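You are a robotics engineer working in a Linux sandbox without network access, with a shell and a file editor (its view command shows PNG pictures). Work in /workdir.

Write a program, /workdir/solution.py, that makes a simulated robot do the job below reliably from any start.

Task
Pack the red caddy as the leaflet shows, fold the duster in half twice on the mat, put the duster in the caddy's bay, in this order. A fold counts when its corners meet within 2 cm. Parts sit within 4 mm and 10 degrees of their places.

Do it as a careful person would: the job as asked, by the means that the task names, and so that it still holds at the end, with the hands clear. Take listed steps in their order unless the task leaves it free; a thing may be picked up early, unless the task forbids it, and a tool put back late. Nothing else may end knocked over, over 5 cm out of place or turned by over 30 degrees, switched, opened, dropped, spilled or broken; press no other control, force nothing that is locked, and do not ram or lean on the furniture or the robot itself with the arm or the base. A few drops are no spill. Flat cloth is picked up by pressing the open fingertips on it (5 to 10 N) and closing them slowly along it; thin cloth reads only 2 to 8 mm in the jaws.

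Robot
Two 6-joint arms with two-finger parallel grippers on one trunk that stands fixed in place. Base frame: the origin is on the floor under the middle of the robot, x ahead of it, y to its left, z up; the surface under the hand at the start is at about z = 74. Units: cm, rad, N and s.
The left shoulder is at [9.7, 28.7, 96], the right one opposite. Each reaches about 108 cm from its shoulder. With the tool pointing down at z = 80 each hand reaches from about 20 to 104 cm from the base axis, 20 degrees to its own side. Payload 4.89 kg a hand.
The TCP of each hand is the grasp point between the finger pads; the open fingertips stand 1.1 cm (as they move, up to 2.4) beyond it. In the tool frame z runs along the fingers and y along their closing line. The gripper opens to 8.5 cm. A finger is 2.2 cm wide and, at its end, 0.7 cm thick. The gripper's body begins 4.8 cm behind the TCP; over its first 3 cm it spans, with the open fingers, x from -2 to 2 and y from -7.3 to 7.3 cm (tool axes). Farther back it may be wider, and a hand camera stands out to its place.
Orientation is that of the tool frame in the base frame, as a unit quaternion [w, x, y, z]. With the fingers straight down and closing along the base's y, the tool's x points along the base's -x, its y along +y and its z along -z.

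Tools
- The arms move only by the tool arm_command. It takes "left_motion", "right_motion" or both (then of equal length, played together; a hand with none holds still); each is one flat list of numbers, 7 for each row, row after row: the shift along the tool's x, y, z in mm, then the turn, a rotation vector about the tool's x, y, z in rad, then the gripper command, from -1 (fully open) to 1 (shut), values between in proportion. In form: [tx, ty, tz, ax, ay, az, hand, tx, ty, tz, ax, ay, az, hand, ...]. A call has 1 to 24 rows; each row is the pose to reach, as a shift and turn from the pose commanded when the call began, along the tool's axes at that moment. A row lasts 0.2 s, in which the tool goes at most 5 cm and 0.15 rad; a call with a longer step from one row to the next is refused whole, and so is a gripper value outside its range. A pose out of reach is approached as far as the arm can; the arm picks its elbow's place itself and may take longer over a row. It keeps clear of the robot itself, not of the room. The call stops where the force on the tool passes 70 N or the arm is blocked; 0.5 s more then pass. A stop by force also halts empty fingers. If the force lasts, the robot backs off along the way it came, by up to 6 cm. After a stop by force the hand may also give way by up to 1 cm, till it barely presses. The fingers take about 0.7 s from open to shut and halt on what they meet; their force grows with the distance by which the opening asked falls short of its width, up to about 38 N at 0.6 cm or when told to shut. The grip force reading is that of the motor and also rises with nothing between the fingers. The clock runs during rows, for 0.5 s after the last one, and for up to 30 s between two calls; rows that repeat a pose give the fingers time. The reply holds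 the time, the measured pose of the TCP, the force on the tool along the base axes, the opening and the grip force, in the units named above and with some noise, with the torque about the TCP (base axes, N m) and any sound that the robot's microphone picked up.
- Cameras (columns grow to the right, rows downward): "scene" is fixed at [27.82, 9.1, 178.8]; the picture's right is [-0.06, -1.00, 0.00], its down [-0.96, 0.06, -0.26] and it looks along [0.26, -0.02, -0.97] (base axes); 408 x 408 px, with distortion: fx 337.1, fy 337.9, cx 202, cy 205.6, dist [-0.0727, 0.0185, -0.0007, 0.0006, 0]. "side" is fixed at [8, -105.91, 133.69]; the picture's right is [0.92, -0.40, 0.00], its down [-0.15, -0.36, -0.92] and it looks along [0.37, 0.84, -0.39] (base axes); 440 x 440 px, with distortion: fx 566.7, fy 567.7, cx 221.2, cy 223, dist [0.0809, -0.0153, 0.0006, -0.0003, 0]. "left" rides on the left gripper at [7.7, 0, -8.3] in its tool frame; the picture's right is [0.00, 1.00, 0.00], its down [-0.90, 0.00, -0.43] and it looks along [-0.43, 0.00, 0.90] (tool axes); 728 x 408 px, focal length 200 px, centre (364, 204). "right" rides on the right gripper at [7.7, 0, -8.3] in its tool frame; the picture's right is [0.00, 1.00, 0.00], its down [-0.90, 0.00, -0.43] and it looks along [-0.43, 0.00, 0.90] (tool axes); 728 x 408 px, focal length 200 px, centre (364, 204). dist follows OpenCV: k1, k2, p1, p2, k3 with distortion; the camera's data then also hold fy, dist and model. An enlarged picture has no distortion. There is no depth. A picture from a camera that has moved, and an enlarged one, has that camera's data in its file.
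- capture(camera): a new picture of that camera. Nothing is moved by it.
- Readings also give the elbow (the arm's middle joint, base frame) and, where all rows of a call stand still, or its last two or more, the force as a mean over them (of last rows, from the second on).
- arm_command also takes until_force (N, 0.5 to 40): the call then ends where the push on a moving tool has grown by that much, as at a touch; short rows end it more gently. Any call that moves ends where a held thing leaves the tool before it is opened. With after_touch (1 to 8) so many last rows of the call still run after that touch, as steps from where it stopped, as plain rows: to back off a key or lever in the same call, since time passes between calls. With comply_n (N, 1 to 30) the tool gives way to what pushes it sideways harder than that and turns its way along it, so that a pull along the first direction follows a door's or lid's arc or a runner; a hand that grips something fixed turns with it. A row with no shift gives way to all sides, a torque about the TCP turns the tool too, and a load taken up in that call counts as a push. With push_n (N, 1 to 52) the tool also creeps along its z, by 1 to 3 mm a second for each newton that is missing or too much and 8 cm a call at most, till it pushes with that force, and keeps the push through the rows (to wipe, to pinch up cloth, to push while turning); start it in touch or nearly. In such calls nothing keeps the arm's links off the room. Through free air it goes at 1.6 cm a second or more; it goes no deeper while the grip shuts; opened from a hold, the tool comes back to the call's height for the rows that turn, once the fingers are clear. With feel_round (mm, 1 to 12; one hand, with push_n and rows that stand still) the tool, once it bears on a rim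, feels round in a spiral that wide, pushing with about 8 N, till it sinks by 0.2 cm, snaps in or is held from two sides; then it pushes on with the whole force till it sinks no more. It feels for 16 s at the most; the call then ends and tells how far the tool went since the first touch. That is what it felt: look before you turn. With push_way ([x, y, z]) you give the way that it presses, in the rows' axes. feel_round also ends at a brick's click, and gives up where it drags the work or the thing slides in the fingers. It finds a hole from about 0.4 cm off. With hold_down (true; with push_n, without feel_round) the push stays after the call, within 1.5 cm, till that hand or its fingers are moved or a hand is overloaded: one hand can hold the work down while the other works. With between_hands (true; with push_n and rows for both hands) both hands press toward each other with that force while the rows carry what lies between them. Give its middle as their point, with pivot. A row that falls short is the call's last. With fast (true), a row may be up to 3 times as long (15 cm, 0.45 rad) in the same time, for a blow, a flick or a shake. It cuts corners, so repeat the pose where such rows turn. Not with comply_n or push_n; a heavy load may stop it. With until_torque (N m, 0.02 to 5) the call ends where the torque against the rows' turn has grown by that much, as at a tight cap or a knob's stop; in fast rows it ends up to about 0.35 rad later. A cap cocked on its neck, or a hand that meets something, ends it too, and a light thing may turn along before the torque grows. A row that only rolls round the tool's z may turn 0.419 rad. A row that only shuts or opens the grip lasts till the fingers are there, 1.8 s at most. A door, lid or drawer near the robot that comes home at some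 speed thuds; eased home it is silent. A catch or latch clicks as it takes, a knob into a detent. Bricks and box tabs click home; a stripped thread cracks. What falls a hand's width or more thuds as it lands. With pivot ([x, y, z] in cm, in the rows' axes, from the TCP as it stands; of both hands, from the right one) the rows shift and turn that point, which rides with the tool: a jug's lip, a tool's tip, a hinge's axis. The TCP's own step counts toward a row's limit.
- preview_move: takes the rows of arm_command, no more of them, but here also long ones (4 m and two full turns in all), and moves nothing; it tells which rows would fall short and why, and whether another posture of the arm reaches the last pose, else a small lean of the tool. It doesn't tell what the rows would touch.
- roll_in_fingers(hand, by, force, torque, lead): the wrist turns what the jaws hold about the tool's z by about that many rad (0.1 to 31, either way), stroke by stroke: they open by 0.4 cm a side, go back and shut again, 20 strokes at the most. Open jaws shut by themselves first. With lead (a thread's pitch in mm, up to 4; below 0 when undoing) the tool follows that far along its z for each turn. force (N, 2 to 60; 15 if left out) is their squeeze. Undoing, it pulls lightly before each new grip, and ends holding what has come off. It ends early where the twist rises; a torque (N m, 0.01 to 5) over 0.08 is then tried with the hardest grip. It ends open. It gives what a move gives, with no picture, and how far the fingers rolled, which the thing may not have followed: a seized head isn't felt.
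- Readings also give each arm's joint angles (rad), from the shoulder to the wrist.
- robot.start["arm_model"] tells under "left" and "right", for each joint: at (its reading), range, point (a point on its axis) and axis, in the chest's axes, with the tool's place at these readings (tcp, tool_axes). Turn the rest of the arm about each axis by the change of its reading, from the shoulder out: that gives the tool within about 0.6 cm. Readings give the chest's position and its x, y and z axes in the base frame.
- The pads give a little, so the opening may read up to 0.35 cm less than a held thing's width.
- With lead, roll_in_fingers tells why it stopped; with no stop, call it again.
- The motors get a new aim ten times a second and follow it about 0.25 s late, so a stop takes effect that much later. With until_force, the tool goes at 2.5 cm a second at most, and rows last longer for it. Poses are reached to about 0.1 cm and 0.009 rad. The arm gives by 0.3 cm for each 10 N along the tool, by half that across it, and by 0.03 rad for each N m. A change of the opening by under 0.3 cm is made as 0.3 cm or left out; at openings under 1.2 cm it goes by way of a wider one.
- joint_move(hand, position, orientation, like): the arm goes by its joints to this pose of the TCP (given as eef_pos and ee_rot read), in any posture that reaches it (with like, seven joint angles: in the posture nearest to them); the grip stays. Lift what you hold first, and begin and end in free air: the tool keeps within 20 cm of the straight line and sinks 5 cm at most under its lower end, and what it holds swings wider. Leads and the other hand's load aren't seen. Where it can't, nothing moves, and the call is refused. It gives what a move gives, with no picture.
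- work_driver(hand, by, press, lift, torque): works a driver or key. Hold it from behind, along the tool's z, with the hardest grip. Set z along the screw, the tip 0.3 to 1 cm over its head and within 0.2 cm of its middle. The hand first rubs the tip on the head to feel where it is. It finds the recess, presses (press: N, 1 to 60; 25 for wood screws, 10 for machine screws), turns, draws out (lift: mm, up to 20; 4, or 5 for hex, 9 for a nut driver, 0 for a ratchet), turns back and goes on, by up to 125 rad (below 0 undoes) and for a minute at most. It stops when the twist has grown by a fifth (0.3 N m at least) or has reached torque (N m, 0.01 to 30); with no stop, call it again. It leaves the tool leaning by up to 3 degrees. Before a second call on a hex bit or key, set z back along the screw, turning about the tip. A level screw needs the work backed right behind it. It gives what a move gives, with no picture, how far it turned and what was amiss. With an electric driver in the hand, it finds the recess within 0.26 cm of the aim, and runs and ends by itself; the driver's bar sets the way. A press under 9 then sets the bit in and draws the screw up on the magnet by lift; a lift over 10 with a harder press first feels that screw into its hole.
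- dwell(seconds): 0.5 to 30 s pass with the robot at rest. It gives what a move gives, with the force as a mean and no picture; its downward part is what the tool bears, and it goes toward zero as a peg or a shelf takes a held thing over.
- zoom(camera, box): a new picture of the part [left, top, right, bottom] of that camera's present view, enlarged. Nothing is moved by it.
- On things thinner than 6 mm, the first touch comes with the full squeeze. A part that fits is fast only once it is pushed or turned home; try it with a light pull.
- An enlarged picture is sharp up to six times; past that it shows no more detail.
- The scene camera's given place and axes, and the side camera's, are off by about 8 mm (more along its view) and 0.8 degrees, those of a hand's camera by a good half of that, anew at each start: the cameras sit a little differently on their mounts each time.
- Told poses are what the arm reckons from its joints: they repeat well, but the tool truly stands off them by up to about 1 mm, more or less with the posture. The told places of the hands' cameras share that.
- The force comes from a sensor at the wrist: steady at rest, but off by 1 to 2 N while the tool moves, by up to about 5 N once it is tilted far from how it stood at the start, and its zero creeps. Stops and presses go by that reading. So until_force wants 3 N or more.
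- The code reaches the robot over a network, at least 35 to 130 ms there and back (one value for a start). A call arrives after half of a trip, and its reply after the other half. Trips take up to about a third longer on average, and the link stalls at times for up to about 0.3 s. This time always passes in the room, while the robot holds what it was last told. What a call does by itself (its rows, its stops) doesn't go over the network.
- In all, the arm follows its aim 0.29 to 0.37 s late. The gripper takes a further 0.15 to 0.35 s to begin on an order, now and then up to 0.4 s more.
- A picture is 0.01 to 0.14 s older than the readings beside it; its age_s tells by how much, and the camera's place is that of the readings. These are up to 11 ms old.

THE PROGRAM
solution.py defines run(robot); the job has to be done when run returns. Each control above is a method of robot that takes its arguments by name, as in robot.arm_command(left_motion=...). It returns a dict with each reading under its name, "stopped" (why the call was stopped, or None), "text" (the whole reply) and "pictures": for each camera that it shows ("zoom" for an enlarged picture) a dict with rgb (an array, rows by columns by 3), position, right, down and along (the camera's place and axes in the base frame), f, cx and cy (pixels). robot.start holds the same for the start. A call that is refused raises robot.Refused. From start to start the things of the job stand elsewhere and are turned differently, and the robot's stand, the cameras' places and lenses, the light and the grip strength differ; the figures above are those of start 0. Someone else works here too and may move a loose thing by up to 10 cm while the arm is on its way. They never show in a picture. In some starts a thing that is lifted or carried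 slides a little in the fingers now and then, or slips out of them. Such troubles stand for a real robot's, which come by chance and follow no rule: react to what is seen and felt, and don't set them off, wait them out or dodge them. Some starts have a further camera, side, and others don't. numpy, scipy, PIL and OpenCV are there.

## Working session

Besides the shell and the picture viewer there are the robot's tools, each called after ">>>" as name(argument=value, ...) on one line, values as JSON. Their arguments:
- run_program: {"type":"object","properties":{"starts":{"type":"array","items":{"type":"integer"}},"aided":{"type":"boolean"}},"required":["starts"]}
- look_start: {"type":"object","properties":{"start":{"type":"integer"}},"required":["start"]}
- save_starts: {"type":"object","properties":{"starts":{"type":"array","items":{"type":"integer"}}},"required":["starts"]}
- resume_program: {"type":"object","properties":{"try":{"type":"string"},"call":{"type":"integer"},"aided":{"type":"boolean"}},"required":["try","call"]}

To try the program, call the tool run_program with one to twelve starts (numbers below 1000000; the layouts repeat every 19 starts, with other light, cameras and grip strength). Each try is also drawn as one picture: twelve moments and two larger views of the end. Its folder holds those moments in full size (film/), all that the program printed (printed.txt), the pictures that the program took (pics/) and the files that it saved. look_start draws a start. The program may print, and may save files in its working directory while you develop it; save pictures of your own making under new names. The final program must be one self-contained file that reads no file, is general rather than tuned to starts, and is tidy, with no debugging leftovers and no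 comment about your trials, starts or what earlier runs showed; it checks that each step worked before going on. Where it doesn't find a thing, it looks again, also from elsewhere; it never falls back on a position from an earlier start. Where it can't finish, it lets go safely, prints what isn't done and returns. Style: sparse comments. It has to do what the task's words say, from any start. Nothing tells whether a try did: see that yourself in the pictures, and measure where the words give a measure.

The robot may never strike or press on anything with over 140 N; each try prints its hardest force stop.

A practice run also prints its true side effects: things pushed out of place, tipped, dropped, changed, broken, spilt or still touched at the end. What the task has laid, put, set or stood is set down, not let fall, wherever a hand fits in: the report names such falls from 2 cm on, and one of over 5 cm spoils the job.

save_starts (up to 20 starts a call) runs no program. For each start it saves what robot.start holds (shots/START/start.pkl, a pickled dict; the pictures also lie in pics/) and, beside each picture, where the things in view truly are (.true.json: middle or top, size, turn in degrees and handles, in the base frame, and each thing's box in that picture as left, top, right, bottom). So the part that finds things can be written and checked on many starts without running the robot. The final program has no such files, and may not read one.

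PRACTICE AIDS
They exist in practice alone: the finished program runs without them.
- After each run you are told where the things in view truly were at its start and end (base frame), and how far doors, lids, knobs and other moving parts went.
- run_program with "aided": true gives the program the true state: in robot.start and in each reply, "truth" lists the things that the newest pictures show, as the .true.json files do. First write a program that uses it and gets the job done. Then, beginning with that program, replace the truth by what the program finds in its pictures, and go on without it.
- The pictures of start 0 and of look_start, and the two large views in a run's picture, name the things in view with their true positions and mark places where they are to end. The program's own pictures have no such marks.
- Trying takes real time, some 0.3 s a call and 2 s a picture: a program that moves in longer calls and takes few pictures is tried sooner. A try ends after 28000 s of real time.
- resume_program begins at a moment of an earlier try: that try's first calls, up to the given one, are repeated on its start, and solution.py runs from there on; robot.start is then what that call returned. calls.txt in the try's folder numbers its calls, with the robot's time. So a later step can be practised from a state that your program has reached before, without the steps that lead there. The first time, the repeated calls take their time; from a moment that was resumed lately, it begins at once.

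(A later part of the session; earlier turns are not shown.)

```bash
cd /workdir; cat src/fold.py src/job.py src/dbg.py
```

```text
class Duster:
    """Spreads the duster, folds it twice and puts it away."""

    def __init__(self, job):
        self.job, self.rig, self.hands = job, job.rig, ClothHands(job)
        self.site, self.arms = self.hands.site, self.hands.arms
        self.cameras = {self.rig.left: Camera(self.rig, 'left', self.rig.left), self.rig.right: job.hand_camera}
        self.held = None
        self.first_way = flat(0.75 * np.pi)
        self.second_way = leftward(self.first_way)

    def silhouette(self, view):
        blobs = cv2.findContours(yellow(view.rgb), cv2.RETR_EXTERNAL, cv2.CHAIN_APPROX_NONE)[0]
        outlines = [Outline(view.on_level(blob[:, 0], CLOTH_LEVEL + 0.2)[:, :2]) for blob in blobs
                    if cv2.contourArea(blob) > 150 and in_picture(view, blob[:, 0], 1).all()]
        return max((outline for outline in outlines if 70 < outline.area < 950 and norm(outline.centre - self.site[:2]) < 62),
                   key=lambda outline: outline.area, default=None)

    def look(self, near=None):
        self.hands.park()
        scene = self.job.scene
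        outline = self.silhouette(scene.close_up(block(self.site if near is None else near, (24, 24), TABLE, TABLE)))
        for view in () if outline else self.job.sightings():
            rough = self.silhouette(view)
            if rough:
                self.hands.park()
                return self.silhouette(scene.close_up(block(rough.centre, (24, 24), TABLE, TABLE))) or rough
        if not outline:
            raise Failed('the duster was not found')
        return outline

    def edge_middles(self, outline):
        """Middles of the left and right edge, measured from the corners that trailed; None unless the duster lies open."""
        if outline.area < 660 or self.held is None:
            return None
        q = outline.quadrangle(self.site[2])
        sides = ((0, 1), (3, 2)) if local(self.site, self.held)[0] < 0 else ((1, 0), (2, 3))
        tips, middles = [], []
        for (corner, other), (beside, _) in zip(sides, sides[::-1]):
            along, out = unit(q[other] - q[corner]), unit(q[corner] - q[beside])
            k = int((outline.points @ (out - along)).argmax())
            tips.append(outline.point(k))
            middles.append(outline.leaves(tips[-1] + (DUSTER_SIDE / 2 - 0.2) * along - 6 * out, out))
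            log(f'   corner gap {norm(tips[-1] - q[corner]):.1f} angle {outline.corner(k)[0]:.2f} square {along @ out:.2f} off {abs((middles[-1] - q[corner]) @ leftward(along)):.1f}')  #DBG
            if (norm(tips[-1] - q[corner]) > 1.4 or abs(outline.corner(k)[0] - np.pi / 2) > 0.4 or abs(along @ out) > 0.2
                    or abs((middles[-1] - q[corner]) @ leftward(along)) > 0.7):
                return None
        log(f'   widths {norm(tips[0] - tips[1]):.1f} {norm(middles[0] - middles[1]):.1f}')  #DBG
        return middles if min(norm(tips[0] - tips[1]), norm(middles[0] - middles[1])) > DUSTER_SIDE - 1.7 else None

    def best_edge(self, outline):
        """The two cleanest corners that lie an edge apart."""
        def flaw(k):
            was_held = self.held is not None and (outline.point(k) - outline.centre) @ unit(self.held - outline.centre) > 4
            return (abs(outline.corner(k)[0] - np.pi / 2) * 4 + 2 * was_held
                    + max(0, 14 - min(outline.straight(k, 1), outline.straight(k, -1))) / 5)

        flaws = {k: flaw(k) for k in outline.tips()}
        pairs = [(flaws[a] + flaws[b] + abs(norm(outline.point(a) - outline.point(b)) - DUSTER_SIDE) / 2, a, b)
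                 for a, b in product(flaws, flaws) if a < b and norm(outline.point(a) - outline.point(b)) > 18]
        return [outline.spot(k) for k in min(pairs)[1:]] if pairs else None

    def open_further(self, outline, stuck):
        """One step from a heap by way of a kite and a triangle to a square."""
        hands, ends = self.hands, sorted(outline.ends(), key=lambda k: outline.corner(k)[0])
        first, second = (outline.point(k) for k in ends)
        heights = np.abs((outline.points - first) @ leftward(unit(second - first)))
        apex = int(heights.argmax())
        legs = [norm(outline.point(apex) - end) for end in (first, second)]
        edge = self.best_edge(outline) if outline.area > 470 else None
        if outside(local(self.job.mat, outline.centre), MAT_SIZE) > -4:
            log('  fetch')  #DBG
            nearest = outline.point(outline.nearest(self.site[:2]))
            return hands.lay_by_one(Spot(nearest, bearing(outline.centre - nearest)), AT_HEAP, outline.centre)
        if edge and not stuck:
            log('  edge')  #DBG
            return hands.lay_by_two(edge, outline.centre)
        if norm(first - second) > 31.2 and heights[apex] > 15 and min(legs) > 21.5 and not stuck:
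            log('  triangle')  #DBG
            return self.open_triangle(outline.spot(apex, 6), first)
        if norm(first - second) > 31.2 and not stuck:
            log('  kite')  #DBG
            return hands.lay_by_two([outline.spot(k) for k in ends], outline.centre)
        log('  single')  #DBG
        end = ends[0] if self.held is None else max(ends, key=lambda k: norm(outline.point(k) - self.held))
        return hands.lay_by_one(outline.spot(end), AT_TIP, outline.centre)

    def open_triangle(self, apex, end):
        """Slides the upper of the two corners at the apex out beyond the lower one, and takes it with one end."""
        out = -flat(apex.inward)
        self.hands.slide({self.hands.arm_for(apex.point): (apex.point - 5 * out, 5.5 * out)})
        outline = self.look()
        corner = int((outline.points @ out).argmax())
        self.job.show(f'   slid {(outline.point(corner) - apex.point) @ out:.1f}')  #DBG
        end = min(outline.ends(), key=lambda k: norm(outline.point(k) - end))
        return self.hands.lay_by_two([outline.spot(corner), outline.spot(end)], outline.centre)

    def spread_out(self, near=None):
        for step in range(1, 25):
            outline = self.look(near)
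            self.job.show(f'round {step} area {outline.area:.0f}')  #DBG
            middles = self.edge_middles(outline)
            if middles:
                return middles
            self.held = self.open_further(outline, stuck=step % 12 == 0)
            near = outline.centre if self.held is None else None
        raise Failed('the duster could not be spread out')

    def fold_once(self, middles):
        hands, across = self.hands, unit(middles[0] - middles[1])
        swing = wrap(bearing(self.first_way) - np.pi / 2 - bearing(across))
        aims = {arm: hands.aim(arm, middle - arm.side * 1.3 * across, bearing(across) + np.pi / 2, 5.6, arm.side * across, swing)
                for arm, middle in zip(self.arms, middles)}
        if not all(aims.values()):
            return False
        hands.touch(aims)
        hands.gather(self.arms)
        log('   ridge', [a.opening for a in self.arms])  #DBG
        if not hands.holding(self.arms):
            hands.release(self.arms)
            return False
        return hands.lay_doubled(self.first_way, swing)

    def fold_again(self, outline, short=1.0, side=1.0, width=4.2, tilt=0.7, low=1.2):
        hands, (left, right) = self.hands, self.arms
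        crease, hem, goal, _ = outline.quadrangle(bearing(self.first_way))
        out = unit(hem - goal)
        inward = leftward(-out)
        hem = outline.leaves(hem - 2 * out + 4 * inward, -inward)
        crease = outline.leaves(crease - 2.5 * out - 4 * inward, inward)
        edges = {right: outline.leaves(hem + side * inward - 2 * out, out), left: outline.leaves(crease - 1.4 * inward - 2 * out, out)}
        log('   edge off', ((edges[right] - side * inward - self.job.corners()[self.job.ix['Ba'], :2]) @ np.array([out, inward]).T).round(1))  #DBG
        if not hands.plough(edges, out, inward, width):
            return False
        return hands.turn_over(-out, (hands.tip(right)[:2] - goal) @ out - short, tilt, low)

    def put_in_bay(self, outline, high=4.2):
        """Draws the folded duster by its second crease over the rim, low enough for it to stay flat."""
        hands, arm, caddy = self.hands, self.rig.right, self.job.caddy
        middle, way, _ = outline.frame(bearing(self.second_way))
        bay, inward = place(caddy, BAY_PLACE), flat(caddy[2] - np.pi / 2)
        swing = wrap(bearing(inward) - bearing(way))
        aim = hands.aim(arm, outline.leaves(middle, way) - 2.3 * way, bearing(way), 6.0, swing=swing)
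        if aim is None:
            return False
        aim['rot'] = turn(np.cross(UP, at(way, 0)) * 0.06) @ aim['rot']
        hands.touch({arm: aim})
        hands.gather([arm], count=7, shift=-2.6 * way)
        log('   carry', arm.opening)  #DBG
        if not hands.holding([arm]):
            hands.release([arm])
            return False
        start, rot = hands.tip(arm)[:2], arm.rot
        knots = np.array([start, start + 6 * way, bay - 14 * inward, bay - 6 * inward])

        def leg(xy, height, share=1.0):
            return dict(**arm.leaning(at(xy, CLOTH_LEVEL + height), turn(UP * swing * share) @ rot), step=1.5)

        curve = [leg([(1 - t) ** 3, 3 * t * (1 - t) ** 2, 3 * t * t * (1 - t), t ** 3] @ knots, min(high, 1.5 + 5 * t), t)
                 for t in np.linspace(0, 1, 9)[1:]]
        landing = [leg(bay + along * inward, height) for along, height in ((0, high), (3, high - 1), (4.5, 1.5), (3, 0.6))]
        arm.follow(leg(start + way, 1.5, 0), *curve, *landing)
        hands.release([arm])
        return True

    def peek(self, corners):
        """Close pictures of corners from outside, where the layers' edges show; corners holds a Spot for each arm."""
        legs = {}
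        for arm, corner in corners.items():
            level = self.hands.level(corner.point)
            rots = [tool_down(corner.inward + aside) for aside in (0, 0.3, -0.3, 0.6, -0.6)]
            poses = [(arm.within_reach(at(corner.point, level + 6), rot, 1.0), rot) for rot in rots]
            pos, rot = next((pose for pose in poses if abs(arm.roll(*pose)) < 2.75), poses[-1])
            high = level + (6 if norm(arm.pos - pos) < 9 and norm(rotvec(arm.rot.T @ rot)) < 0.8 else 14)
            legs[arm] = [dict(pos=arm.within_reach(at(arm.pos, max(arm.pos[2], high)), arm.rot, 0.7)),
                         dict(pos=arm.within_reach(at(pos, high), rot, 1.0), rot=rot, width=FULL_OPEN), dict(pos=pos), dict(count=1)]
        self.rig.together(legs)
        return [self.cameras[arm].close_up(block(corner.point + 1.5 * flat(corner.inward), (4.5, 4.5), CLOTH_LEVEL, CLOTH_LEVEL + 0.5))
                for arm, corner in corners.items()]


class Job:
    def __init__(self, robot):
        self.rig = Rig(robot)
        self.scene, self.hand_camera = Camera(self.rig, 'scene'), Camera(self.rig, 'right', self.rig.right)
        self.caddy = self.mat = None
        self.packer = Packer(self)

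    def stand_aside(self, arm):
        arm.follow(dict(pos=at(arm.pos, max(arm.pos[2], 104))), dict(pos=[36, arm.side * 60, 106], rot=tool_down(0)))

    def sightings(self):
        """Pictures of the table, the cheapest first."""
        if self.caddy is not None:
            self.packer.look_from_above(self.caddy, 28)
        yield self.hand_camera.whole()
        yield self.scene.whole()
        self.stand_aside(self.rig.right)
        yield self.scene.whole()
        for spot in ((55, -30), (75, -30), (60, 0)):
            self.rig.right.move([*spot, 108], tool_down(0), hold=1)
            yield self.hand_camera.whole()

    def find_caddy(self):
        for view in self.sightings():
            caddy = spot_caddy(view)
            if caddy is None:
                continue
            self.packer.look_from_above(caddy, 28, caddy[2])
            self.caddy = spot_caddy(self.hand_camera.whole())
            if self.caddy is not None:
                return
        raise Failed('the caddy was not found')

    def find_mat(self):
        for aside in (28, 0, -28):
            self.packer.look_from_above(place(self.caddy, (0, aside)), 32, width=0.0)
            self.mat = spot_mat(self.hand_camera.whole(), self.caddy)
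            if self.mat is not None:
                return
        raise Failed('the mat was not found')

    def pack_caddy(self):
        self.find_caddy()
        home = self.caddy
        self.packer.slide_caddy(self.packer.nearest_workplace())
        self.packer.calibrate()
        self.find_mat()
        log('mat', self.mat, 'home', home)  #DBG
        self.packer.pack_all()
        self.packer.slide_caddy(home)

    def truth(self):  #DBG
        return {t['name']: t for t in self.rig.reply.get('truth', [])}  #DBG

    def note(self, tag, part):  #DBG
        t = self.truth().get(part.name)  #DBG
        log(part.name[:8], tag, 't', self.rig.reply['clock'], 'w', self.rig.right.opening, f'lean {tilt(self.rig.right.rot):.2f}', part.pos.round(2), *([(t['centre'] - part.pos).round(2), t['yaw'], t['tilt']] if t else []))  #DBG


def run(robot):
    job = Job(robot)
    try:
        job.stand_aside(job.rig.left)
        job.pack_caddy()
    except Failed as trouble:
        print(f'Not done: {trouble}.')


import pickle
def _truth(s): return {t['name']: t for t in s.rig.reply.get('truth', [])}
def _corners(s):
    d=_truth(s).get('duster'); return np.array(d['own_corners'],float) if d else None
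def _spread(s):
    c=_corners(s)
    if c is None: return None
    return np.sort(np.linalg.norm(c[:,None]-c,axis=2)[np.triu_indices(4,1)]).round(1).tolist()
def _show(s,tag):
    d=_truth(s).get('duster') or {}
    c=_corners(s); f=getattr(s,'frame',None)
    if c is None or f is None: return log(tag,'t',s.rig.reply['clock'],d.get('own_corners'),d.get('lies_open'),_spread(s))
    o,a,b,names=f
    log(tag,f"t{s.rig.reply['clock']:.0f}",' '.join(f"{names[i]}({(c[i,:2]-o)@a:.1f},{(c[i,:2]-o)@b:.1f},{c[i,2]-74.5:.1f})" for i in sorted(range(4),key=lambda i:names[i])),_spread(s)[-1] if _spread(s)[-1]<12 else _spread(s)[:2])
def _rel(s,a):
    c=_corners(s)
    if c is None: return ''
    d=c-(a.read('eef_pos')+a.rot[:,2]*2.4)
    return [(i,(a.rot.T@d[i]).round(1).tolist()) for i in range(4) if norm(d[i])<5]
REC=[]
def _keep(s,tag,view,**more):
    pic={k:v for k,v in view.picture.items() if k!='rgb'}
    pic['png']=cv2.imencode('.png',view.rgb)[1]
    REC.append(dict(tag=tag,pic=pic,origin=view.origin,axes=view.axes,c=_corners(s),t=s.rig.reply['clock'],mat=s.mat,caddy=s.caddy,**more))
    pickle.dump(REC,open('rec.pkl','wb'))
Job.corners,Job.spread,Job.show,Job.rel,Job.keep=_corners,_spread,_show,_rel,_keep
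def from_truth(robot):
    job=Job(robot); job.scene.whole(); T=_truth(job)
    job.mat=np.r_[T['mat']['top'][:2],np.radians(T['mat']['yaw']+90)]
    c=T['breakdown caddy']; job.caddy=np.r_[c['centre'][:2],np.radians(c['yaw']+90)]
    for a in (job.rig.left,job.rig.right): a.width=a.opening
    return job

def name_corners(job,way):
    """T/B by height within each pair; a = leading end in fold 2."""
    c=job.corners(); on=np.array([-way[1],way[0]]); order=np.argsort(c[:,:2]@on); names={}
    for end,pair in (('b',order[:2]),('a',order[2:])):
        lo,hi=sorted(pair,key=lambda i:c[i,2]); names[lo]='B'+end; names[hi]='T'+end
    return names
def strip_setup(robot,flipb=False):
    job=from_truth(robot); d=Duster(job); job.side=Camera(job.rig,'side'); job.lcam=Camera(job.rig,'left',job.rig.left)
    d.park()
    v=job.scene.close_up(place(job.mat,block((0,0),(22,22),74,76))); job.scene.fix=calibrate_on_mat([v.picture],job.mat)
    way=heading(job.mat[2]+0.75*np.pi)[:2]; on=np.array([-way[1],way[0]])
    names=name_corners(job,way)
    if flipb: names={i:{'Tb':'Bb','Bb':'Tb'}.get(n,n) for i,n in names.items()}
    job.ix={n:i for i,n in names.items()}
    job.frame=(job.mat[:2],-on,-way,names); job.show('start')
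    return job,d,d.outline(View(v.picture,job.scene.fix)),way,on
def stack_setup(robot,names={0:'Bb',1:'Tb',2:'Ta',3:'Ba'}):
    job=from_truth(robot); d=Duster(job); job.side=Camera(job.rig,'side')
    v=job.scene.close_up(place(job.mat,block((0,0),(22,22),74,76))); job.scene.fix=calibrate_on_mat([v.picture],job.mat)
    way=heading(job.mat[2]+0.75*np.pi)[:2]; on=np.array([-way[1],way[0]])
    job.ix={n:i for i,n in names.items()}
    job.frame=(job.mat[:2],-on,-way,names); job.show('start')
    return job,d,d.outline(View(v.picture,job.scene.fix)),way,on
```

```bash
cd /workdir; cat src/e18.py; echo ------; cat src/e25.py; echo -----; cat w/p.py; echo ----; sed -n '/def fold_again/,/def put_in_bay/p' w/fold_ridge.py; echo; echo ------; sed -n '/^def fold2h/,$p' runs/056_start13/solution.py
```

```text
_play=Rig.play
def play(self,plans,**kw):
    r=_play(self,plans,**kw)
    if r and 'until_force' not in kw and getattr(self,'loud',0):
        import re,traceback
        log('   STOP',[f.name for f in traceback.extract_stack()[-5:-1]],r[:80],re.findall(r'(?:left|right) hand out of reach[^\n]*',self.reply['text']))
    return r
Rig.play=play
def vec(v,d): return f'({v@-d.second_way:.1f},{v@-d.first_way:.1f})'
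def cycle(job,d,near,rng,names=None):
    L,R=d.arms; hands=d.hands; job.frame=None; way,on=d.first_way,d.second_way
    if names is None:
        middles=d.spread_out(near)
        c=job.corners(); l=local(d.site,c)
        names={i:('T' if l[i,0]>0 else 'B')+('b' if l[i,1]>0 else 'a') for i in range(4)}
        if len(set(names.values()))<4: log('BAD NAMES'); names=dict(enumerate(('Ta','Tb','Ba','Bb')))
        ix={n:i for i,n in names.items()}
        log('middles',[(round(norm(m-c[ix['T'+e],:2]),1),round(norm(m-c[ix['B'+e],:2]),1)) for m,e in zip(middles,'ba')],'held',np.sign(local(d.site,d.held)[0]))
        job.frame=(d.site[:2],-on,-way,names); d.held=None
        if not d.fold_once(middles): return log('FAIL fold_once')
    job.ix=ix={n:i for i,n in names.items()}; job.frame=(d.site[:2],-on,-way,names)
    o=d.look(); job.show(f'FOLD1 {o.area:.0f}')
    if not 330<o.area<440: return
    q=o.quadrangle(bearing(way)); spots={R:Spot(q[1],bearing(way-on)),L:Spot(q[2],bearing(on+way))}; end={R:'a',L:'b'}
    for k in range(4):
        for a,v in zip(spots,d.peek(spots)): job.keep('f1'+end[a],v,names=names,spot=(spots[a].point,-flat(spots[a].inward)),outline=o.points)
        c=job.corners()[:,:2]; err={a:c[ix['B'+e]]+0.3*flat(spots[a].inward)-c[ix['T'+e]] for a,e in end.items()}
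        if max(map(norm,err.values()))<0.9 or max(map(norm,err.values()))>6.5 or k==3: break
        hands.slide({a:(c[ix['T'+e]]+2.5*flat(spots[a].inward),err[a]) for a,e in end.items()}); job.show(' slid')
    o=d.look(); job.show(f'TIDY1 {o.area:.0f}')
    if job.spread()[1]>2.2: return
    P={k:v[rng.integers(len(v))] for k,v in VAR.items()}; log('VAR',P)
    if not d.fold_again(o,**P): return log('FAIL fold_again')
    o=d.look(); job.show(f'FOLD2 {o.area:.0f}'); job.keep('end',job.scene.close_up(block(o.centre,(14,14),74,75)))
    if o.area>260: return
    spot=Spot(o.quadrangle(bearing(way))[2],bearing(on+way))
    def peek(tag,arm): job.keep(tag,d.peek({arm:spot})[0],names=names,spot=(spot.point,-flat(spot.inward)),outline=o.points)
    peek('f2',L)
    for k in range(2):
        c=job.corners(); mid=(c[ix['Bb']]+c[ix['Tb']])/2; err=(mid-c[ix['Ba']])[:2]+0.2*flat(spot.inward)
        if job.spread()[-1]<1.4 or norm(err)>4: break
        hands.slide({L:(c[ix['Ba'],:2]+1.2*flat(spot.inward),err)},2.0); job.show(f' nudged by {vec(err,d)}')
        peek('f2',L)
    o=d.look(); job.show(f'TIDY2 {o.area:.0f}')
    if job.spread()[-1]>2.2: return
    if not d.put_in_bay(o): return log('FAIL bay')
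    bay=place(job.caddy,BAY_PLACE); job.frame=(bay,flat(job.caddy[2]+np.pi/2),flat(job.caddy[2]),names)
    o=d.look(bay); job.show(f'BAY {o.area:.0f}')
    spot=Spot(o.quadrangle(job.caddy[2])[0],job.caddy[2]+1.25*np.pi)
    peek('bay',R)
    return bay
def run(robot):
    names=None
    if robot.start['clock']>5: job=from_truth(robot); names=globals().get('NAMES')
    else: job=Job(robot); job.stand_aside(job.rig.left); job.pack_caddy(); log('PACKED',job.rig.reply['clock'])
    job.rig.loud=1
    d=Duster(job); d.hands.park()
    job.scene.fix=calibrate_on_mat([job.scene.close_up(place(job.mat,block((0,0),(22,24),74,76))).picture],job.mat)
    near=place(job.mat,(10,30)); rng=np.random.default_rng(int(job.rig.reply['clock']*100))
    for k in range(CYCLES):
        try: near=cycle(job,d,near,rng,names); names=None
        except Failed as e: log('FAILED',e); break
------

def plough_aim(hands,arm,edge,out,away,width,inner,dip,lean=0.0):
    aim=hands.aim(arm,edge-out*(inner-width/2),bearing(out),width,away,lean=lean)
    if aim is None: return None
    piv=aim['pos']+aim['rot'][:,2]*tip_length(width); rot=turn(np.cross(UP,at(out,0))*dip)@aim['rot']
    return dict(pos=piv-rot[:,2]*tip_length(width)+UP*width/2*dip,rot=rot,width=width)
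def plough(job,outs,dips,press,lead=2,pace=0.5):
    legs={}
    for a,out in outs.items():
        p0=a.pos-press[a]*UP; width=a.width
        gaps=[*np.arange(width,1.2,-pace),0.6,0]; cmd=[g if g>1.2 else 0 for g in gaps]+[0]*(lead+3); gaps=[width]*lead+gaps+[0,0,0]
        legs[a]=[dict(pos=p0),*[dict(pos=p0-a.rot[:,2]*(tip_length(g)-tip_length(width))-at(out,dips[a]*0.5)*(width-g)/2,width=w) for g,w in zip(gaps,cmd)]]
    job.rig.together(legs,persist=True)
def fold3(d,o,mode='D',dip=0.08,width=4.2,press=0.4,lmode='off',llean=0.3,tiltend=0.7,short=1.6,endh=1.0,opn=2.6,sweep=0,sweeph=0.9):
    job=d.job; ix=job.ix; hands=d.hands; L,R=d.arms; way,on=d.first_way,d.second_way
    q=o.quadrangle(bearing(way)); out=unit(q[1]-q[2]); across=leftward(-out); k=unit(out-across); kk=unit(-out-across)
    tip=o.points[(o.points@k).argmax()]; goal=o.points[(o.points@kk).argmax()]
    crease=o.leaves(q[0]-2.5*out-4*across,across); ca=o.leaves(crease-0.9*across-2*out,out)
    cb=o.leaves(o.leaves(q[3]+2.5*out-4*across,across)-0.9*across+2*out,-out)
    def rel():
        c=job.corners(); t=hands.tip(R)
        return ' '.join('%s(%.1f %.1f %.1f)'%(n[0],(c[ix[n]]-t)[:2]@ro,(c[ix[n]]-t)[:2]@leftward(ro),(c[ix[n]]-t)[2]) for n in ('Ta','Ba'))+f' {L.opening} {R.opening}'
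    def pic(tag): job.keep(tag,job.hand_camera.close_up(block(hands.tip(R),(5,5),74.5,80)),ix=ix,tip=hands.tip(R),rot=R.rot,mode=mode,out=out)
    dip=0.38/width; ro=out if mode=='V' else k; alpha=0 if mode=='V' else np.pi/4
    side=1.0*across*(mode=='V')
    if mode=='XD':
        aim=hands.aim(R,tip-0.9*k,bearing(k)+np.pi/2,5.0,k); hands.touch({R:aim},6); p0=R.pos-0.2*UP
        R.follow(dict(pos=p0),dict(pos=p0+UP*(tip_length(1.7)-tip_length(5)),width=1.7,count=5),dict(count=3),dict(pos=p0+0.4*UP),dict(width=3.6,count=2),dict(count=2),dict(pos=p0+4*UP,step=1.5))
        job.show('  raised')
    aims={R:plough_aim(hands,R,tip+side,ro,-across,width,width-1,dip),
          L:plough_aim(hands,L,ca,out,across,width,width-1,0.02,llean)}
    if not all(aims.values()): return log('  no aim')
    log('  clear %.1f'%job.rig.clearance(*[(aims[a]['pos'],aims[a]['rot']) for a in d.arms]),'tip off',vec(tip-job.corners()[ix['Ba'],:2],d))
    hands.touch(aims,6); plough(job,{R:ro,L:out},{R:dip,L:0},{R:press,L:0.3}); job.show('  shut '+rel())
    t0={a:hands.tip(a)[:2] for a in d.arms}; rots={a:a.rot for a in d.arms}
    fo={R:ro-2*(ro@out)*out,L:-out}; short=width-(1.0 if sweep else 1.8); sweep=sweep*(short+2); end={R:goal+side-short*fo[R],L:cb+short*out}
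    def stage(t):
        res={}
        for a in d.arms:
            e=end[a]+1.5*out; r=norm(e-t0[a])/2
            rot=turn(np.cross(UP,at(fo[a],0))*tiltend*max(0,2*t-1))@turn(-UP*2*alpha*(a is R)*t)@rots[a]
            res[a]=dict(**a.leaning(at(t0[a]+(e-t0[a])*((1-np.cos(np.pi*t))/2*(0.75+0.25*t)+0.25*t*(1-t)),CLOTH_LEVEL+(endh+0.3)*t+r*0.88*np.sin(np.pi*t)),rot,1.0),step=1.5)
        return res
    st=[stage(t) for t in np.linspace(0,1,11)[1:]]
    st.append({a:dict(**a.leaning(at(end[a],CLOTH_LEVEL+endh),st[-1][a]['rot'],1.0),step=0.8) for a in d.arms})
    def go(st): return job.rig.together({a:[s[a] for s in st] for a in d.arms})
    go(st[:1]+st[:1]); log('  up',rel()); pic('up')
    c=job.corners(); bad=max(norm(c[ix[n]]-hands.tip(R)) for n in ('Ta','Ba'))>2.8
    if bad or not hands.holding(d.arms):
        log('MISS','R'*int(bad),'L'*(L.opening<=EMPTY))
        go([{a:dict(**a.leaning(at(t0[a]+1.5*out,CLOTH_LEVEL+0.8),rots[a],1.0),step=1.2) for a in d.arms}]); hands.release(d.arms); return False
    go(st[1:]); job.show(f'  laid {tilt(L.rot):.2f} {tilt(R.rot):.2f}'); log('  ',rel())
    job.rig.together({a:[dict(width=opn,count=2),dict(count=3)] for a in d.arms}); job.show('  opened')
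    def rear(a,s,h):
        p=a.leaning(at(end[a]+s*fo[a],CLOTH_LEVEL+h),st[-1][a]['rot'],1.0); r=p['rot']
        low=min((p['pos']+r[:,2]*tip_length(opn)+sy*r[:,1]*(opn/2+0.7)+sx*1.1*r[:,0])[2] for sx in(1,-1) for sy in (1,-1))
        return dict(pos=p['pos']+UP*(CLOTH_LEVEL+h-low),rot=r,step=0.8)
    if sweep: job.rig.together({a:[rear(a,0,sweeph),rear(a,sweep,sweeph),rear(a,sweep,5)] for a in d.arms})
    else: hands.release(d.arms,opn)
    return True
Duster.fold_again=fold3
def play(self, plans, persist=False, **options):
    import re
    length = max(map(len, plans.values()))
    plans = {arm: poses + poses[-1:] * (length - len(poses)) for arm, poses in plans.items()}
    while True:
        r=_play(self,plans,**options)
        m=re.search(r'row (\d+).*held thing left',r or '')
        if r and 'until_force' not in options: log('   STOP',r[:70])
        if not(m and persist) or int(m[1])>=length: return r
        plans={a:p[int(m[1]):] for a,p in plans.items()}; length-=int(m[1])
Rig.play=play
-----
CYCLES=4
VAR=dict(mode=['V','V','D'],width=[4.4,5.4,6.4],press=[0.4,0.8],sweep=[1,1,0])
----
    def fold_again(self, outline):
        hands, (left, right) = self.hands, self.arms
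        middle, way, onward = outline.frame(bearing(self.first_way))
        hem, crease = outline.leaves(middle, -way), outline.leaves(middle, way)

        def aim(arm, edge, inset, lean):
            out = arm.side * way
            return hands.aim(arm, edge - out * (inset + 1.1 * np.cos(lean)), bearing(onward), 5.6, out, lean=lean)

        # The top layer is pushed back so that the fingers gather the lower one, which lifts both alike.
        if not (aim(right, hem, 0, 0) and aim(right, hem, 0, 0.4) and aim(left, crease, 0.2, 0.35)):
            return False
        hands.touch({right: aim(right, hem, 0, 0)})
        pressed = right.pos - 0.1 * UP
        right.follow(dict(pos=pressed), dict(pos=pressed + at(2.2 * way, 0), step=0.5), dict(count=1))
        hands.hover({left: aim(left, crease, 0.2, 0.35), right: aim(right, hem, 0, 0.4)}, 3)
        seen = self.hem_seen(hem, way)
        self.job.show(f'   pushed hem {None if seen is None else round((seen - hem) @ way, 2)} clear {self.rig.clearance((left.pos, left.rot), (right.pos, right.rot)):.1f}')  #DBG
        if seen is None:
            return False
        hands.touch({left: aim(left, crease, 0.2, 0.35), right: aim(right, seen, 0.25, 0.4)}, 3)
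        hands.gather(self.arms, press=0.25)
        eased = right.pos + 0.35 * UP
        right.follow(dict(pos=eased), dict(width=2.2), dict(pos=eased - at(0.6 * way, 0), step=0.4), dict(count=2))
        right.move(width=0)
        self.job.show(f'   gripped {[a.opening for a in self.arms]}')  #DBG
        if not hands.holding(self.arms):
            hands.release(self.arms)
            return False
        return hands.lay_doubled(onward)

    def put_in_bay(self, outline, high=4.2):

------
def fold2h(job,d,outline,inset=-0.15,lean=0.6,width=5.2,press=0.25,unlean=0.6,top=21,run=4,shake=0,push=1.8,tiltend=0.7,drop=17):
    hands=d.hands; R=d.arms[1]
    middle, way, onward = outline.frame(bearing(d.first_way))
    hem = outline.leaves(middle, -way)
    def aim(edge, inset, lean): return hands.aim(R, edge + way * (inset + 1.1 * np.cos(lean)), bearing(onward), width, -way, lean=lean)
    def pic(tag): job.keep(tag,job.hand_camera.close_up(block(hands.tip(R),(5,5),hands.tip(R)[2]-2,hands.tip(R)[2]+2)))
    if push:
        hands.hover({R:aim(hem,0,0)},8)
        hands.slide({R:(hem+1.3*way,push*way)},5.6); job.show('pushed')
    hands.hover({R: aim(hem, 0, lean)}, 3)
    seen = d.hem_seen(hem, way); log('hem',round((seen-hem)@way,2))
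    hands.touch({R: aim(seen, inset, lean)}, 3); pic('touched')
    hands.gather([R], press=press); job.show(f' gathered {R.opening}'); pic('gathered')
    tip,rot=hands.tip(R)[:2],R.rot; over=np.cross(UP,at(onward,0))
    up=turn(at(onward,0)*unlean*np.sign(np.cross(at(onward,0),at(way,0))[2])*-1)@rot
    def leg(xy,h,tilt,step,rot=up,**k): return dict(**R.leaning(at(xy,CLOTH_LEVEL+h),turn(over*tilt)@rot,1.0),step=step,**k)
    side=-way*(6.9*(1-unlean/0.7))
    end=d.site[:2]+(drop/2-1)*onward+side; start=end-(drop+run)*onward
    R.follow(leg(tip+2*way,6,0,1.5,rot),leg(tip+6*way,top,0,1.5),leg(start,top,0,2.5),dict(count=2))
    if shake: R.follow(*[leg(start+s*onward,top,0,14) for s in (shake,shake,-shake,-shake,shake,shake,0,0,0,0,0)],fast=True)
    job.show(f'   hang tilt {tilt(R.rot):.2f} tip {((hands.tip(R)[:2]-d.site[:2])@np.array([-onward,-way]).T).round(1)}')
    job.keep('hang',Camera(job.rig,'side').close_up(block(start,(10,10),74,96)))
    R.follow(leg(start,drop+1.5,0,1.5),leg((start+end)/2,drop/2+1.2,tiltend*0.45,1.5),leg(end,1.6,tiltend,1.5))
    job.show(f'   laid {R.opening}')
    hands.release([R],2.4)
def run(robot):
    job=from_truth(robot); job.hand_camera.fix=np.array(FIX); d=Duster(job); way,on=d.first_way,d.second_way
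    d.hands.park()
    job.scene.fix=calibrate_on_mat([job.scene.close_up(place(job.mat,block((0,0),(22,24),74,76))).picture],job.mat)
    ix={n:i for i,n in NAMES.items()}; job.frame=(d.site[:2],-on,-way,NAMES); job.show('start')
    o=d.look()
    if STAGGER is not None: tidy(job,d,o,ix,NAMES,STAGGER); o=d.look(); job.show(f'TIDY {o.area:.0f}')
    fold2h(job,d,o,**P); o=d.look(); job.show(f'FOLD2 {o.area:.0f}')
    job.keep('end',job.scene.close_up(block(o.centre,(14,14),74,75)))
    c=job.corners().mean(0)[:2]; k=o.nearest(c+2*unit(c-o.centre))
    job.keep('end',d.peek({d.arms[1]:Spot(o.point(k),bearing(o.centre-c))})[0])
NAMES={0:'Tb',1:'Bb',2:'Ba',3:'Ta'}; FIX=[-0.009,0.002,0.002,-0.125,-0.041,-0.364]
STAGGER=0.1; P=dict(push=1.8)
```

```bash
cd /workdir; cat src/view.py src/mat.py; cat w/see3.sh w/build.sh w/lib.py; cat runs/056_start13/log.txt runs/054_start13/log.txt runs/057_start13/log.txt
```

```text
class View:
    """A picture with its camera; `fix` is a small turn and shift in the camera's own axes."""

    def __init__(self, picture, fix=np.zeros(6)):
        self.picture, self.rgb = picture, picture['rgb']
        axes = np.array([picture['right'], picture['down'], picture['along']], float).T
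        self.axes = axes @ turn(fix[:3])
        self.origin = np.array(picture['position'], float) + axes @ fix[3:]
        self.focal = np.array([picture['f'], picture.get('fy', picture['f'])])
        self.centre = np.array([picture['cx'], picture['cy']]) - 0.5
        self.dist = np.array(picture.get('dist', np.zeros(5)), float)
        self.size = np.array(self.rgb.shape[1::-1])

    @cached_property
    def tones(self):
        return cv2.GaussianBlur(np.log(self.rgb.astype(np.float32) + 40), (0, 0), 1.0)

    def distort(self, p):
        k1, k2, p1, p2, k3 = self.dist
        x, y = p[..., 0], p[..., 1]
        r2 = np.minimum(x * x + y * y, 2.0)
        gain = 1 + r2 * (k1 + r2 * (k2 + r2 * k3))
        return np.stack([x * gain + 2 * p1 * x * y + p2 * (r2 + 2 * x * x),
                         y * gain + p1 * (r2 + 2 * y * y) + 2 * p2 * x * y], -1)

    def project(self, points):
        local = (np.asarray(points, float) - self.origin) @ self.axes
        p = local[..., :2] / np.maximum(local[..., 2:], 1e-3)
        return (self.distort(p) if self.dist.any() else p) * self.focal + self.centre

    def rays(self, pixels):
        seen = p = (np.asarray(pixels, float) - self.centre) / self.focal
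        for _ in range(5 if self.dist.any() else 0):
            p = p + seen - self.distort(p)
        return np.concatenate([p, np.ones_like(p[..., :1])], -1) @ self.axes.T

    def on_level(self, pixels, z):
        rays = self.rays(pixels)
        return self.origin + rays * ((z - self.origin[2]) / np.minimum(rays[..., 2:], -1e-3))


def sample(image, pixels):
    pixels = np.asarray(pixels, np.float32)
    flat = pixels.reshape(-1, pixels.shape[-2], 2)
    values = cv2.remap(image, flat[..., 0], flat[..., 1], cv2.INTER_LINEAR, borderMode=cv2.BORDER_REPLICATE)
    return values.reshape(pixels.shape[:-1] + image.shape[2:])


def in_picture(view, pixels, margin=2):
    return ((pixels > margin) & (pixels < view.size - 1 - margin)).all(-1)


def outside(points, size):
    """Signed distance from a rectangle (two sizes) or a circle (one size) about the origin."""
    if len(size) == 1:
        return np.linalg.norm(points, axis=-1) - size[0] / 2
    q = np.abs(points) - np.array(size) / 2
    return np.linalg.norm(np.maximum(q, 0), axis=-1) + np.minimum(q.max(-1), 0)


class Camera:
    def __init__(self, rig, name, arm=None):
        self.rig, self.name, self.arm = rig, name, arm
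        self.first = rig.robot.start['pictures'].get(name) or rig.robot.capture(camera=name)['pictures'][name]
        self.fix = np.zeros(6)
        if arm:
            pos, rot = arm.measured()
            self.mount = {key: rot.T @ self.first[key] for key in ('right', 'down', 'along')}
            self.offset = rot.T @ (self.first['position'] - pos)

    def present(self):
        picture = dict(self.first)
        if self.arm:
            pos, rot = self.arm.measured()
            picture.update({key: rot @ axis for key, axis in self.mount.items()}, position=pos + rot @ self.offset)
        return View(picture, self.fix)

    def whole(self):
        return View(self.rig.robot.capture(camera=self.name)['pictures'][self.name], self.fix)

    def close_up(self, points):
        """An enlarged picture that holds these points."""
        view = self.present()
        pixels = np.clip(view.project(points), 0, view.size)
        low, high = pixels.min(0), pixels.max(0)
        share = max(((high - low) / view.size).max(), 1 / 6)
        if share > 0.9:
            return self.whole()
        half = view.size * share / 2
        middle = np.clip((low + high) / 2, half, view.size - half)
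        box = [int(round(v)) for v in (*(middle - half), *(middle + half))]
        return View(self.rig.robot.zoom(camera=self.name, box=box)['pictures']['zoom'], self.fix)


def place(pose, points):
    """From the flat frame (x, y, yaw) of a thing to the base frame."""
    points = np.array(points, float)
    c, s = np.cos(pose[2]), np.sin(pose[2])
    points[..., :2] = points[..., :2] @ np.array([[c, s], [-s, c]]) + pose[:2]
    return points


def local(pose, points):
    c, s = np.cos(pose[2]), np.sin(pose[2])
    return (np.asarray(points, float)[..., :2] - pose[:2]) @ np.array([[c, -s], [s, c]])


def block(centre, half, low, high):
    return np.array([[centre[0] + a * half[0], centre[1] + b * half[1], z]
                     for a in (-1, 1) for b in (-1, 1) for z in (low, high)], float)


def room_left(points, obstacles):
    return min(float(np.maximum(outside(local(pose, points), size), points[..., 2] - top).min())
               for pose, size, top in obstacles)


def blueness(rgb):
    rgb = rgb.astype(np.float32) + 8
    return (rgb[..., 2] - rgb[..., 0]) / (rgb[..., 2] + rgb[..., 0])


def spot_mat(view, caddy):
    """The mat's place: a rectangle near the caddy that is greyer than the blue top around it."""
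    blue, points = top_view(view, blueness(view.rgb) + 2, caddy, 70, TABLE)
    light = top_view(view, view.tones.mean(2), caddy, 70, TABLE)[0]
    from_caddy = outside(local(caddy, points), CADDY_SIZE)
    beside = (from_caddy > 2) & (from_caddy < 10) & (blue > 2.05)
    if beside.sum() < 50:
        return None
    greyer = np.percentile(blue[beside], 70) - blue
    alike = np.abs(light - np.median(light[beside])) < 0.3
    top, grey = np.float32(alike & (np.abs(greyer) < 0.07)), np.float32(alike & (greyer > 0.07) & (greyer < 0.28))
    steps = np.stack(np.meshgrid(*[np.arange(-28, 28.1, 0.5)] * 2, indexing='ij'), -1)
    found = []
    for yaw in caddy[2] + np.arange(-0.3, 0.31, 0.05):
        away = outside(local([0, 0, yaw], steps), MAT_SIZE)
        outer, inner = (away > 0) & (away < 2), (away < 0) & (away > -3)
        score = (cv2.filter2D(top, -1, np.float32(outer / outer.sum() - inner / inner.sum()))
                 + cv2.filter2D(grey, -1, np.float32(inner / inner.sum()))) * (from_caddy > 14)
        found.append((score.max(), [*points.reshape(-1, 2)[score.argmax()], yaw]))
    score, mat = max(found)
    log('   mat', score)  #DBG
    return fit_mat(view, np.array(mat)) if score > 0.8 else None


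def mat_edges(view, mat, search):
    """Per side of the mat: its outward normal, the height of the edge seen, and pixels on that edge."""
    blue = cv2.GaussianBlur(blueness(view.rgb), (0, 0), 0.8)
    pitch = 0.45 * norm(view.origin - at(mat, TABLE)) / view.focal[0]
    steps = np.arange(-search - 17 * pitch, search + 17 * pitch, pitch)
    found = []
    for axis, sign in ((0, 1), (0, -1), (1, 1), (1, -1)):
        out = np.eye(2)[axis] * sign
        z = TABLE + (0 if local(mat, view.origin) @ out > MAT_SIZE[axis] / 2 else MAT_TOP)
        lines = np.zeros((40, len(steps), 3)) + [0, 0, z]
        lines[..., axis] = sign * (MAT_SIZE[axis] / 2 + steps)
        lines[..., 1 - axis] = np.linspace(-0.46, 0.46, 40)[:, None] * MAT_SIZE[1 - axis]
        pixels = view.project(place(mat, lines))
        profile = sample(blue, pixels)
        rise = np.where(in_picture(view, pixels[:, 8:]) & in_picture(view, pixels[:, :-8]) & (profile[:, :-8] > -0.08),
                        profile[:, 8:] - profile[:, :-8], 0)[:, 12:-12]
        points = []
        for row, k in enumerate(rise.argmax(1) + 16):
            inner, outer = profile[row, k - 10:k - 5].mean(), profile[row, k + 6:k + 11].mean()
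            if 0.06 < outer - inner < 0.3 and inner > -0.08 and rise[row].max() > 0.04:
                share = np.clip((outer - profile[row, k - 5:k + 6]) / (outer - inner), 0, 1).sum()
                points.append([np.interp(k - 5.5 + share, np.arange(len(steps)), pixels[row, :, i]) for i in (0, 1)])
        if len(points) > 5:
            found.append((out, z, np.array(points)))
    return found


def mat_misfit(view, mat, edges):
    return np.concatenate([local(mat, view.on_level(pixels, z)) @ out - np.abs(out) @ MAT_SIZE / 2
                           for out, z, pixels in edges])


def fit_mat(view, mat):
    for search in (3.0, 1.0, 0.4):
        edges = mat_edges(view, mat, search)
        if len(edges) < 3:
            return None
        mat = least_squares(lambda x: mat_misfit(view, x, edges), mat, loss='cauchy', f_scale=search / 6).x
    return mat


def calibrate_on_mat(pictures, mat):
    fix = np.zeros(6)
    for search in (3.5, 1.2, 0.4):
        edges = [mat_edges(View(p, fix), mat, search) for p in pictures]
        if sum(map(len, edges)) < 3:
            return None

        def misfit(x):
            return np.concatenate([mat_misfit(View(p, x), mat, e) for p, e in zip(pictures, edges) if e]
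                                  + [0.07 * x / FIX_SPREAD])
        fix = least_squares(misfit, fix, loss='cauchy', f_scale=search / 4).x
    return fix
cd /workdir; d=$(ls -d runs/* | tail -1); cut -c1-170 $d/log.txt
python3 - <<E
import cv2,pickle,numpy as np
R=pickle.load(open('$d/rec.pkl','rb'))
ims=[cv2.imdecode(r['pic']['png'],1)[...,::-1] for r in R if r['tag'] in '${1:-touched hang end}'.split()]
ims=[i[:,110:620] if i.shape[1]>600 else i for i in ims]
ims=[cv2.resize(i,(i.shape[1]*${2:-260}//i.shape[0],${2:-260}),interpolation=cv2.INTER_AREA) for i in ims]; n=${3:-99}
rows=[np.hstack(ims[i:i+n]) for i in range(0,len(ims),n)]; W=max(r.shape[1] for r in rows)
cv2.imwrite("w/a.png",np.vstack([np.pad(r,((0,0),(0,W-r.shape[1]),(0,0))) for r in rows]))
E
cd /workdir; cat src/motion.py src/view.py src/edges.py src/things.py src/mat.py src/pack.py src/outline.py src/cloth.py src/fold.py src/job.py "$@" > solution.py; python -c "import solution"
for _f in ('motion','view','edges','things','mat'): exec(open(f'/workdir/src/{_f}.py').read())
exec(open('/workdir/w/common.py').read())
start t518 Ba(-14.1,6.4,0.9) Bb(13.3,7.6,0.1) Ta(-11.6,5.8,0.5) Tb(15.2,4.0,0.7) [2.6, 4.1]
 slid t534 Ba(-14.3,6.4,0.1) Bb(13.3,7.6,0.1) Ta(-13.9,6.2,0.3) Tb(12.9,8.0,0.7) [0.5, 0.8]
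TIDY 356 t541 Ba(-14.3,6.4,0.1) Bb(13.3,7.6,0.1) Ta(-13.9,6.2,0.3) Tb(12.9,8.0,0.8) [0.5, 0.9]
pushed t551 Ba(-14.3,6.4,0.1) Bb(13.3,7.6,0.1) Ta(-13.6,5.9,0.3) Tb(12.7,8.0,0.7) [0.8, 0.9]
hem 0.25
 gathered 0.31 t562 Ba(-13.3,7.1,0.1) Bb(11.7,8.5,0.1) Ta(-12.7,6.6,0.3) Tb(11.4,8.7,0.7) [0.7, 0.8]
   hang tilt 0.08 tip [13.5  0.9] t567 Ba(12.4,9.4,10.6) Bb(13.2,8.4,10.1) Ta(12.4,7.1,10.5) Tb(14.7,8.3,10.6) 2.6
   laid 0.27 t572 Ba(2.5,8.0,0.1) Bb(3.5,7.0,0.6) Ta(3.3,6.2,0.2) Tb(3.4,6.8,1.4) 2.0
FOLD2 193 t579 Ba(2.5,8.0,0.1) Bb(3.5,7.0,0.6) Ta(3.4,6.1,0.3) Tb(3.4,6.8,1.4) 2.1
start t518 Ba(-14.1,6.4,0.9) Bb(13.3,7.6,0.1) Ta(-11.6,5.8,0.5) Tb(15.2,4.0,0.7) [2.6, 4.1]
 slid t534 Ba(-14.3,6.4,0.1) Bb(13.3,7.6,0.1) Ta(-14.0,6.2,0.3) Tb(12.9,7.8,0.8) [0.4, 0.8]
TIDY 354 t541 Ba(-14.3,6.4,0.1) Bb(13.3,7.6,0.1) Ta(-14.0,6.2,0.3) Tb(12.9,7.8,0.8) [0.4, 0.8]
ironed t570 Ba(-14.2,6.4,0.1) Bb(13.3,7.6,0.1) Ta(-13.9,5.8,0.3) Tb(12.9,7.6,0.7) [0.7, 0.8]
pushed t588 Ba(-14.2,6.4,0.2) Bb(13.3,7.6,0.1) Ta(-13.4,5.5,0.3) Tb(12.5,7.4,0.8) [1.1, 1.2]
hem 0.25
 touched t598 Ba(-14.2,6.4,0.2) Bb(13.3,7.6,0.1) Ta(-13.4,5.5,0.3) Tb(12.5,7.4,0.8) [1.1, 1.2]
 gathered [5.2, 0.27] t605 Ba(-13.3,7.2,0.2) Bb(11.1,9.0,0.1) Ta(-12.8,6.0,0.3) Tb(10.5,8.9,0.7) [0.9, 1.3]
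 gathered [0.0, 0.27] t609 Ba(-13.2,7.1,0.2) Bb(11.1,9.0,0.1) Ta(-12.8,6.0,0.3) Tb(10.5,8.9,0.7) [0.9, 1.2]
   hang t610 Ba(-12.2,7.8,0.2) Bb(11.0,9.1,0.1) Ta(-11.7,6.6,0.3) Tb(9.7,9.1,0.6) [1.2, 1.4]
   laid [0.0, 0.2] t617 Ba(6.5,11.6,0.4) Bb(7.5,10.2,1.3) Ta(6.6,9.7,1.1) Tb(5.5,10.3,1.2) 2.0
FOLD2 180 t621 Ba(6.6,11.6,0.4) Bb(7.6,10.2,1.2) Ta(6.7,9.7,1.1) Tb(5.8,10.3,1.3) 2.0
start t518 Ba(-14.1,6.4,0.9) Bb(13.3,7.6,0.1) Ta(-11.6,5.8,0.5) Tb(15.2,4.0,0.7) [2.6, 4.1]
 slid t534 Ba(-14.3,6.4,0.1) Bb(13.3,7.6,0.1) Ta(-14.0,6.2,0.3) Tb(12.9,7.8,0.8) [0.4, 0.8]
TIDY 354 t541 Ba(-14.3,6.4,0.1) Bb(13.3,7.6,0.1) Ta(-14.0,6.2,0.3) Tb(12.9,7.8,0.8) [0.4, 0.8]
pushed t553 Ba(-14.3,6.4,0.4) Bb(13.3,7.6,0.1) Ta(-13.6,4.7,0.3) Tb(12.5,7.4,0.7) [1.0, 1.8]
hem 0.3
 gathered 0.24 t564 Ba(-13.1,7.3,0.3) Bb(11.9,8.3,0.1) Ta(-12.7,5.4,0.3) Tb(11.6,8.1,0.8) [0.8, 1.9]
{}
   hang Ba(0.4,1.3,1.2) Bb(0.2,-0.1,0.1) Ta(-0.4,-1.3,0.6) Tb(-0.2,0.1,-2.0) 3.5
   laid Ba(0.0,2.2,0.6) Bb(0.2,0.7,-0.0) Ta(-0.7,-3.2,0.2) Tb(0.5,0.3,-0.8) 5.5 0.2
{}
   hang Ba(0.3,0.8,1.9) Bb(-0.1,0.7,-0.2) Ta(-0.2,-2.1,0.1) Tb(0.0,0.6,-1.8) 3.7
   laid Ba(0.3,0.5,0.7) Bb(0.0,1.6,-0.2) Ta(-0.7,-3.0,0.7) Tb(0.4,0.9,-1.2) 4.7 0.2
{'sign': -1, 'tiltend': 0.4}
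   hang Ba(0.3,0.4,1.8) Bb(-0.0,1.2,-0.6) Ta(-0.3,-2.6,1.1) Tb(0.0,1.0,-2.4) 5.0
   laid Ba(0.1,1.5,0.5) Bb(-0.3,1.3,0.1) Ta(-0.2,-2.6,-0.1) Tb(0.4,-0.2,-0.5) 4.2 0.2
{'run': 10}
   hang Ba(0.1,1.1,0.9) Bb(-0.5,2.1,-0.4) Ta(0.0,-3.3,1.3) Tb(0.4,0.1,-1.7) 5.7
   laid Ba(0.1,0.9,0.5) Bb(-0.2,2.6,-0.2) Ta(-0.6,-3.8,0.6) Tb(0.6,0.2,-0.9) 6.5 0.17
{'shake': (3, 0, 0)}
   hang Ba(-0.2,0.2,2.1) Bb(-0.6,3.3,-0.5) Ta(0.2,-3.4,0.9) Tb(0.6,-0.1,-2.5) 6.9
   laid Ba(0.1,1.7,0.4) Bb(0.2,3.0,-0.6) Ta(-1.5,-4.9,0.5) Tb(1.2,0.2,-0.3) 8.2 0.17
{'shake': (0, 3, 0)}
   hang Ba(-0.0,1.5,1.9) Bb(-0.6,3.2,-0.8) Ta(-0.1,-4.8,1.2) Tb(0.8,0.1,-2.3) 8.3
   laid Ba(0.2,3.1,0.6) Bb(0.6,3.2,-0.6) Ta(-2.6,-6.5,0.0) Tb(1.9,0.2,-0.1) 10.2 0.17
{'shake': (0, 0, 3)}
   hang Ba(-0.1,2.0,2.1) Bb(-0.7,3.3,0.1) Ta(-0.2,-5.8,0.6) Tb(0.9,0.5,-2.8) 9.2
   laid Ba(0.0,3.2,0.6) Bb(0.2,3.7,-0.7) Ta(-2.2,-7.5,0.3) Tb(2.0,0.7,-0.2) 11.5 0.17
{'unlean': 0}
   hang Ba(-0.2,1.1,2.7) Bb(-0.6,2.7,-0.7) Ta(0.4,-2.6,2.4) Tb(0.4,-1.2,-4.3) 7.4
   laid Ba(-0.5,2.6,0.4) Bb(-0.2,3.4,-0.2) Ta(-1.1,-5.4,0.5) Tb(1.8,-0.6,-0.6) 8.8 0.17
{'unlean': 1.0}
   hang Ba(-0.7,1.1,2.8) Bb(-1.0,3.5,0.9) Ta(0.4,-5.5,-0.8) Tb(1.4,0.8,-3.0) 9.2
   laid Ba(-0.5,3.1,0.9) Bb(0.1,4.4,-0.3) Ta(-1.9,-8.2,-0.5) Tb(2.4,0.7,-0.1) 12.7 0.17
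{'skew': 0.5}
   hang Ba(-0.8,0.3,3.2) Bb(-1.0,4.8,0.7) Ta(0.3,-6.7,-1.2) Tb(1.5,1.6,-2.8) 11.7
   laid Ba(-2.6,-0.0,0.8) Bb(-1.6,2.4,1.3) Ta(2.0,-5.7,0.1) Tb(2.2,3.3,-2.2) 9.2 0.17
{'skew': -0.5}
   hang Ba(-1.0,-0.5,1.6) Bb(-1.7,3.3,1.9) Ta(1.4,-5.6,-0.5) Tb(1.3,2.7,-2.9) 9.7
   laid Ba(-1.2,-0.1,0.4) Bb(-1.3,4.0,0.4) Ta(-0.0,-5.2,-0.2) Tb(2.4,1.4,-0.5) 9.4 0.17
{}
   hang Ba(-1.1,-0.5,1.7) Bb(-1.7,3.9,2.0) Ta(1.0,-5.6,-0.9) Tb(1.8,2.2,-2.8) 10.3
   laid Ba(-2.4,-0.3,0.6) Bb(-0.4,3.3,0.4) Ta(1.1,-6.0,0.1) Tb(1.6,3.0,-1.0) 9.4 0.17
FOLD2 190 t713 Ba(1.8,2.5,0.1) Bb(2.5,6.5,0.1) Ta(6.9,-1.8,0.1) Tb(4.9,6.9,1.3) 9.4
```

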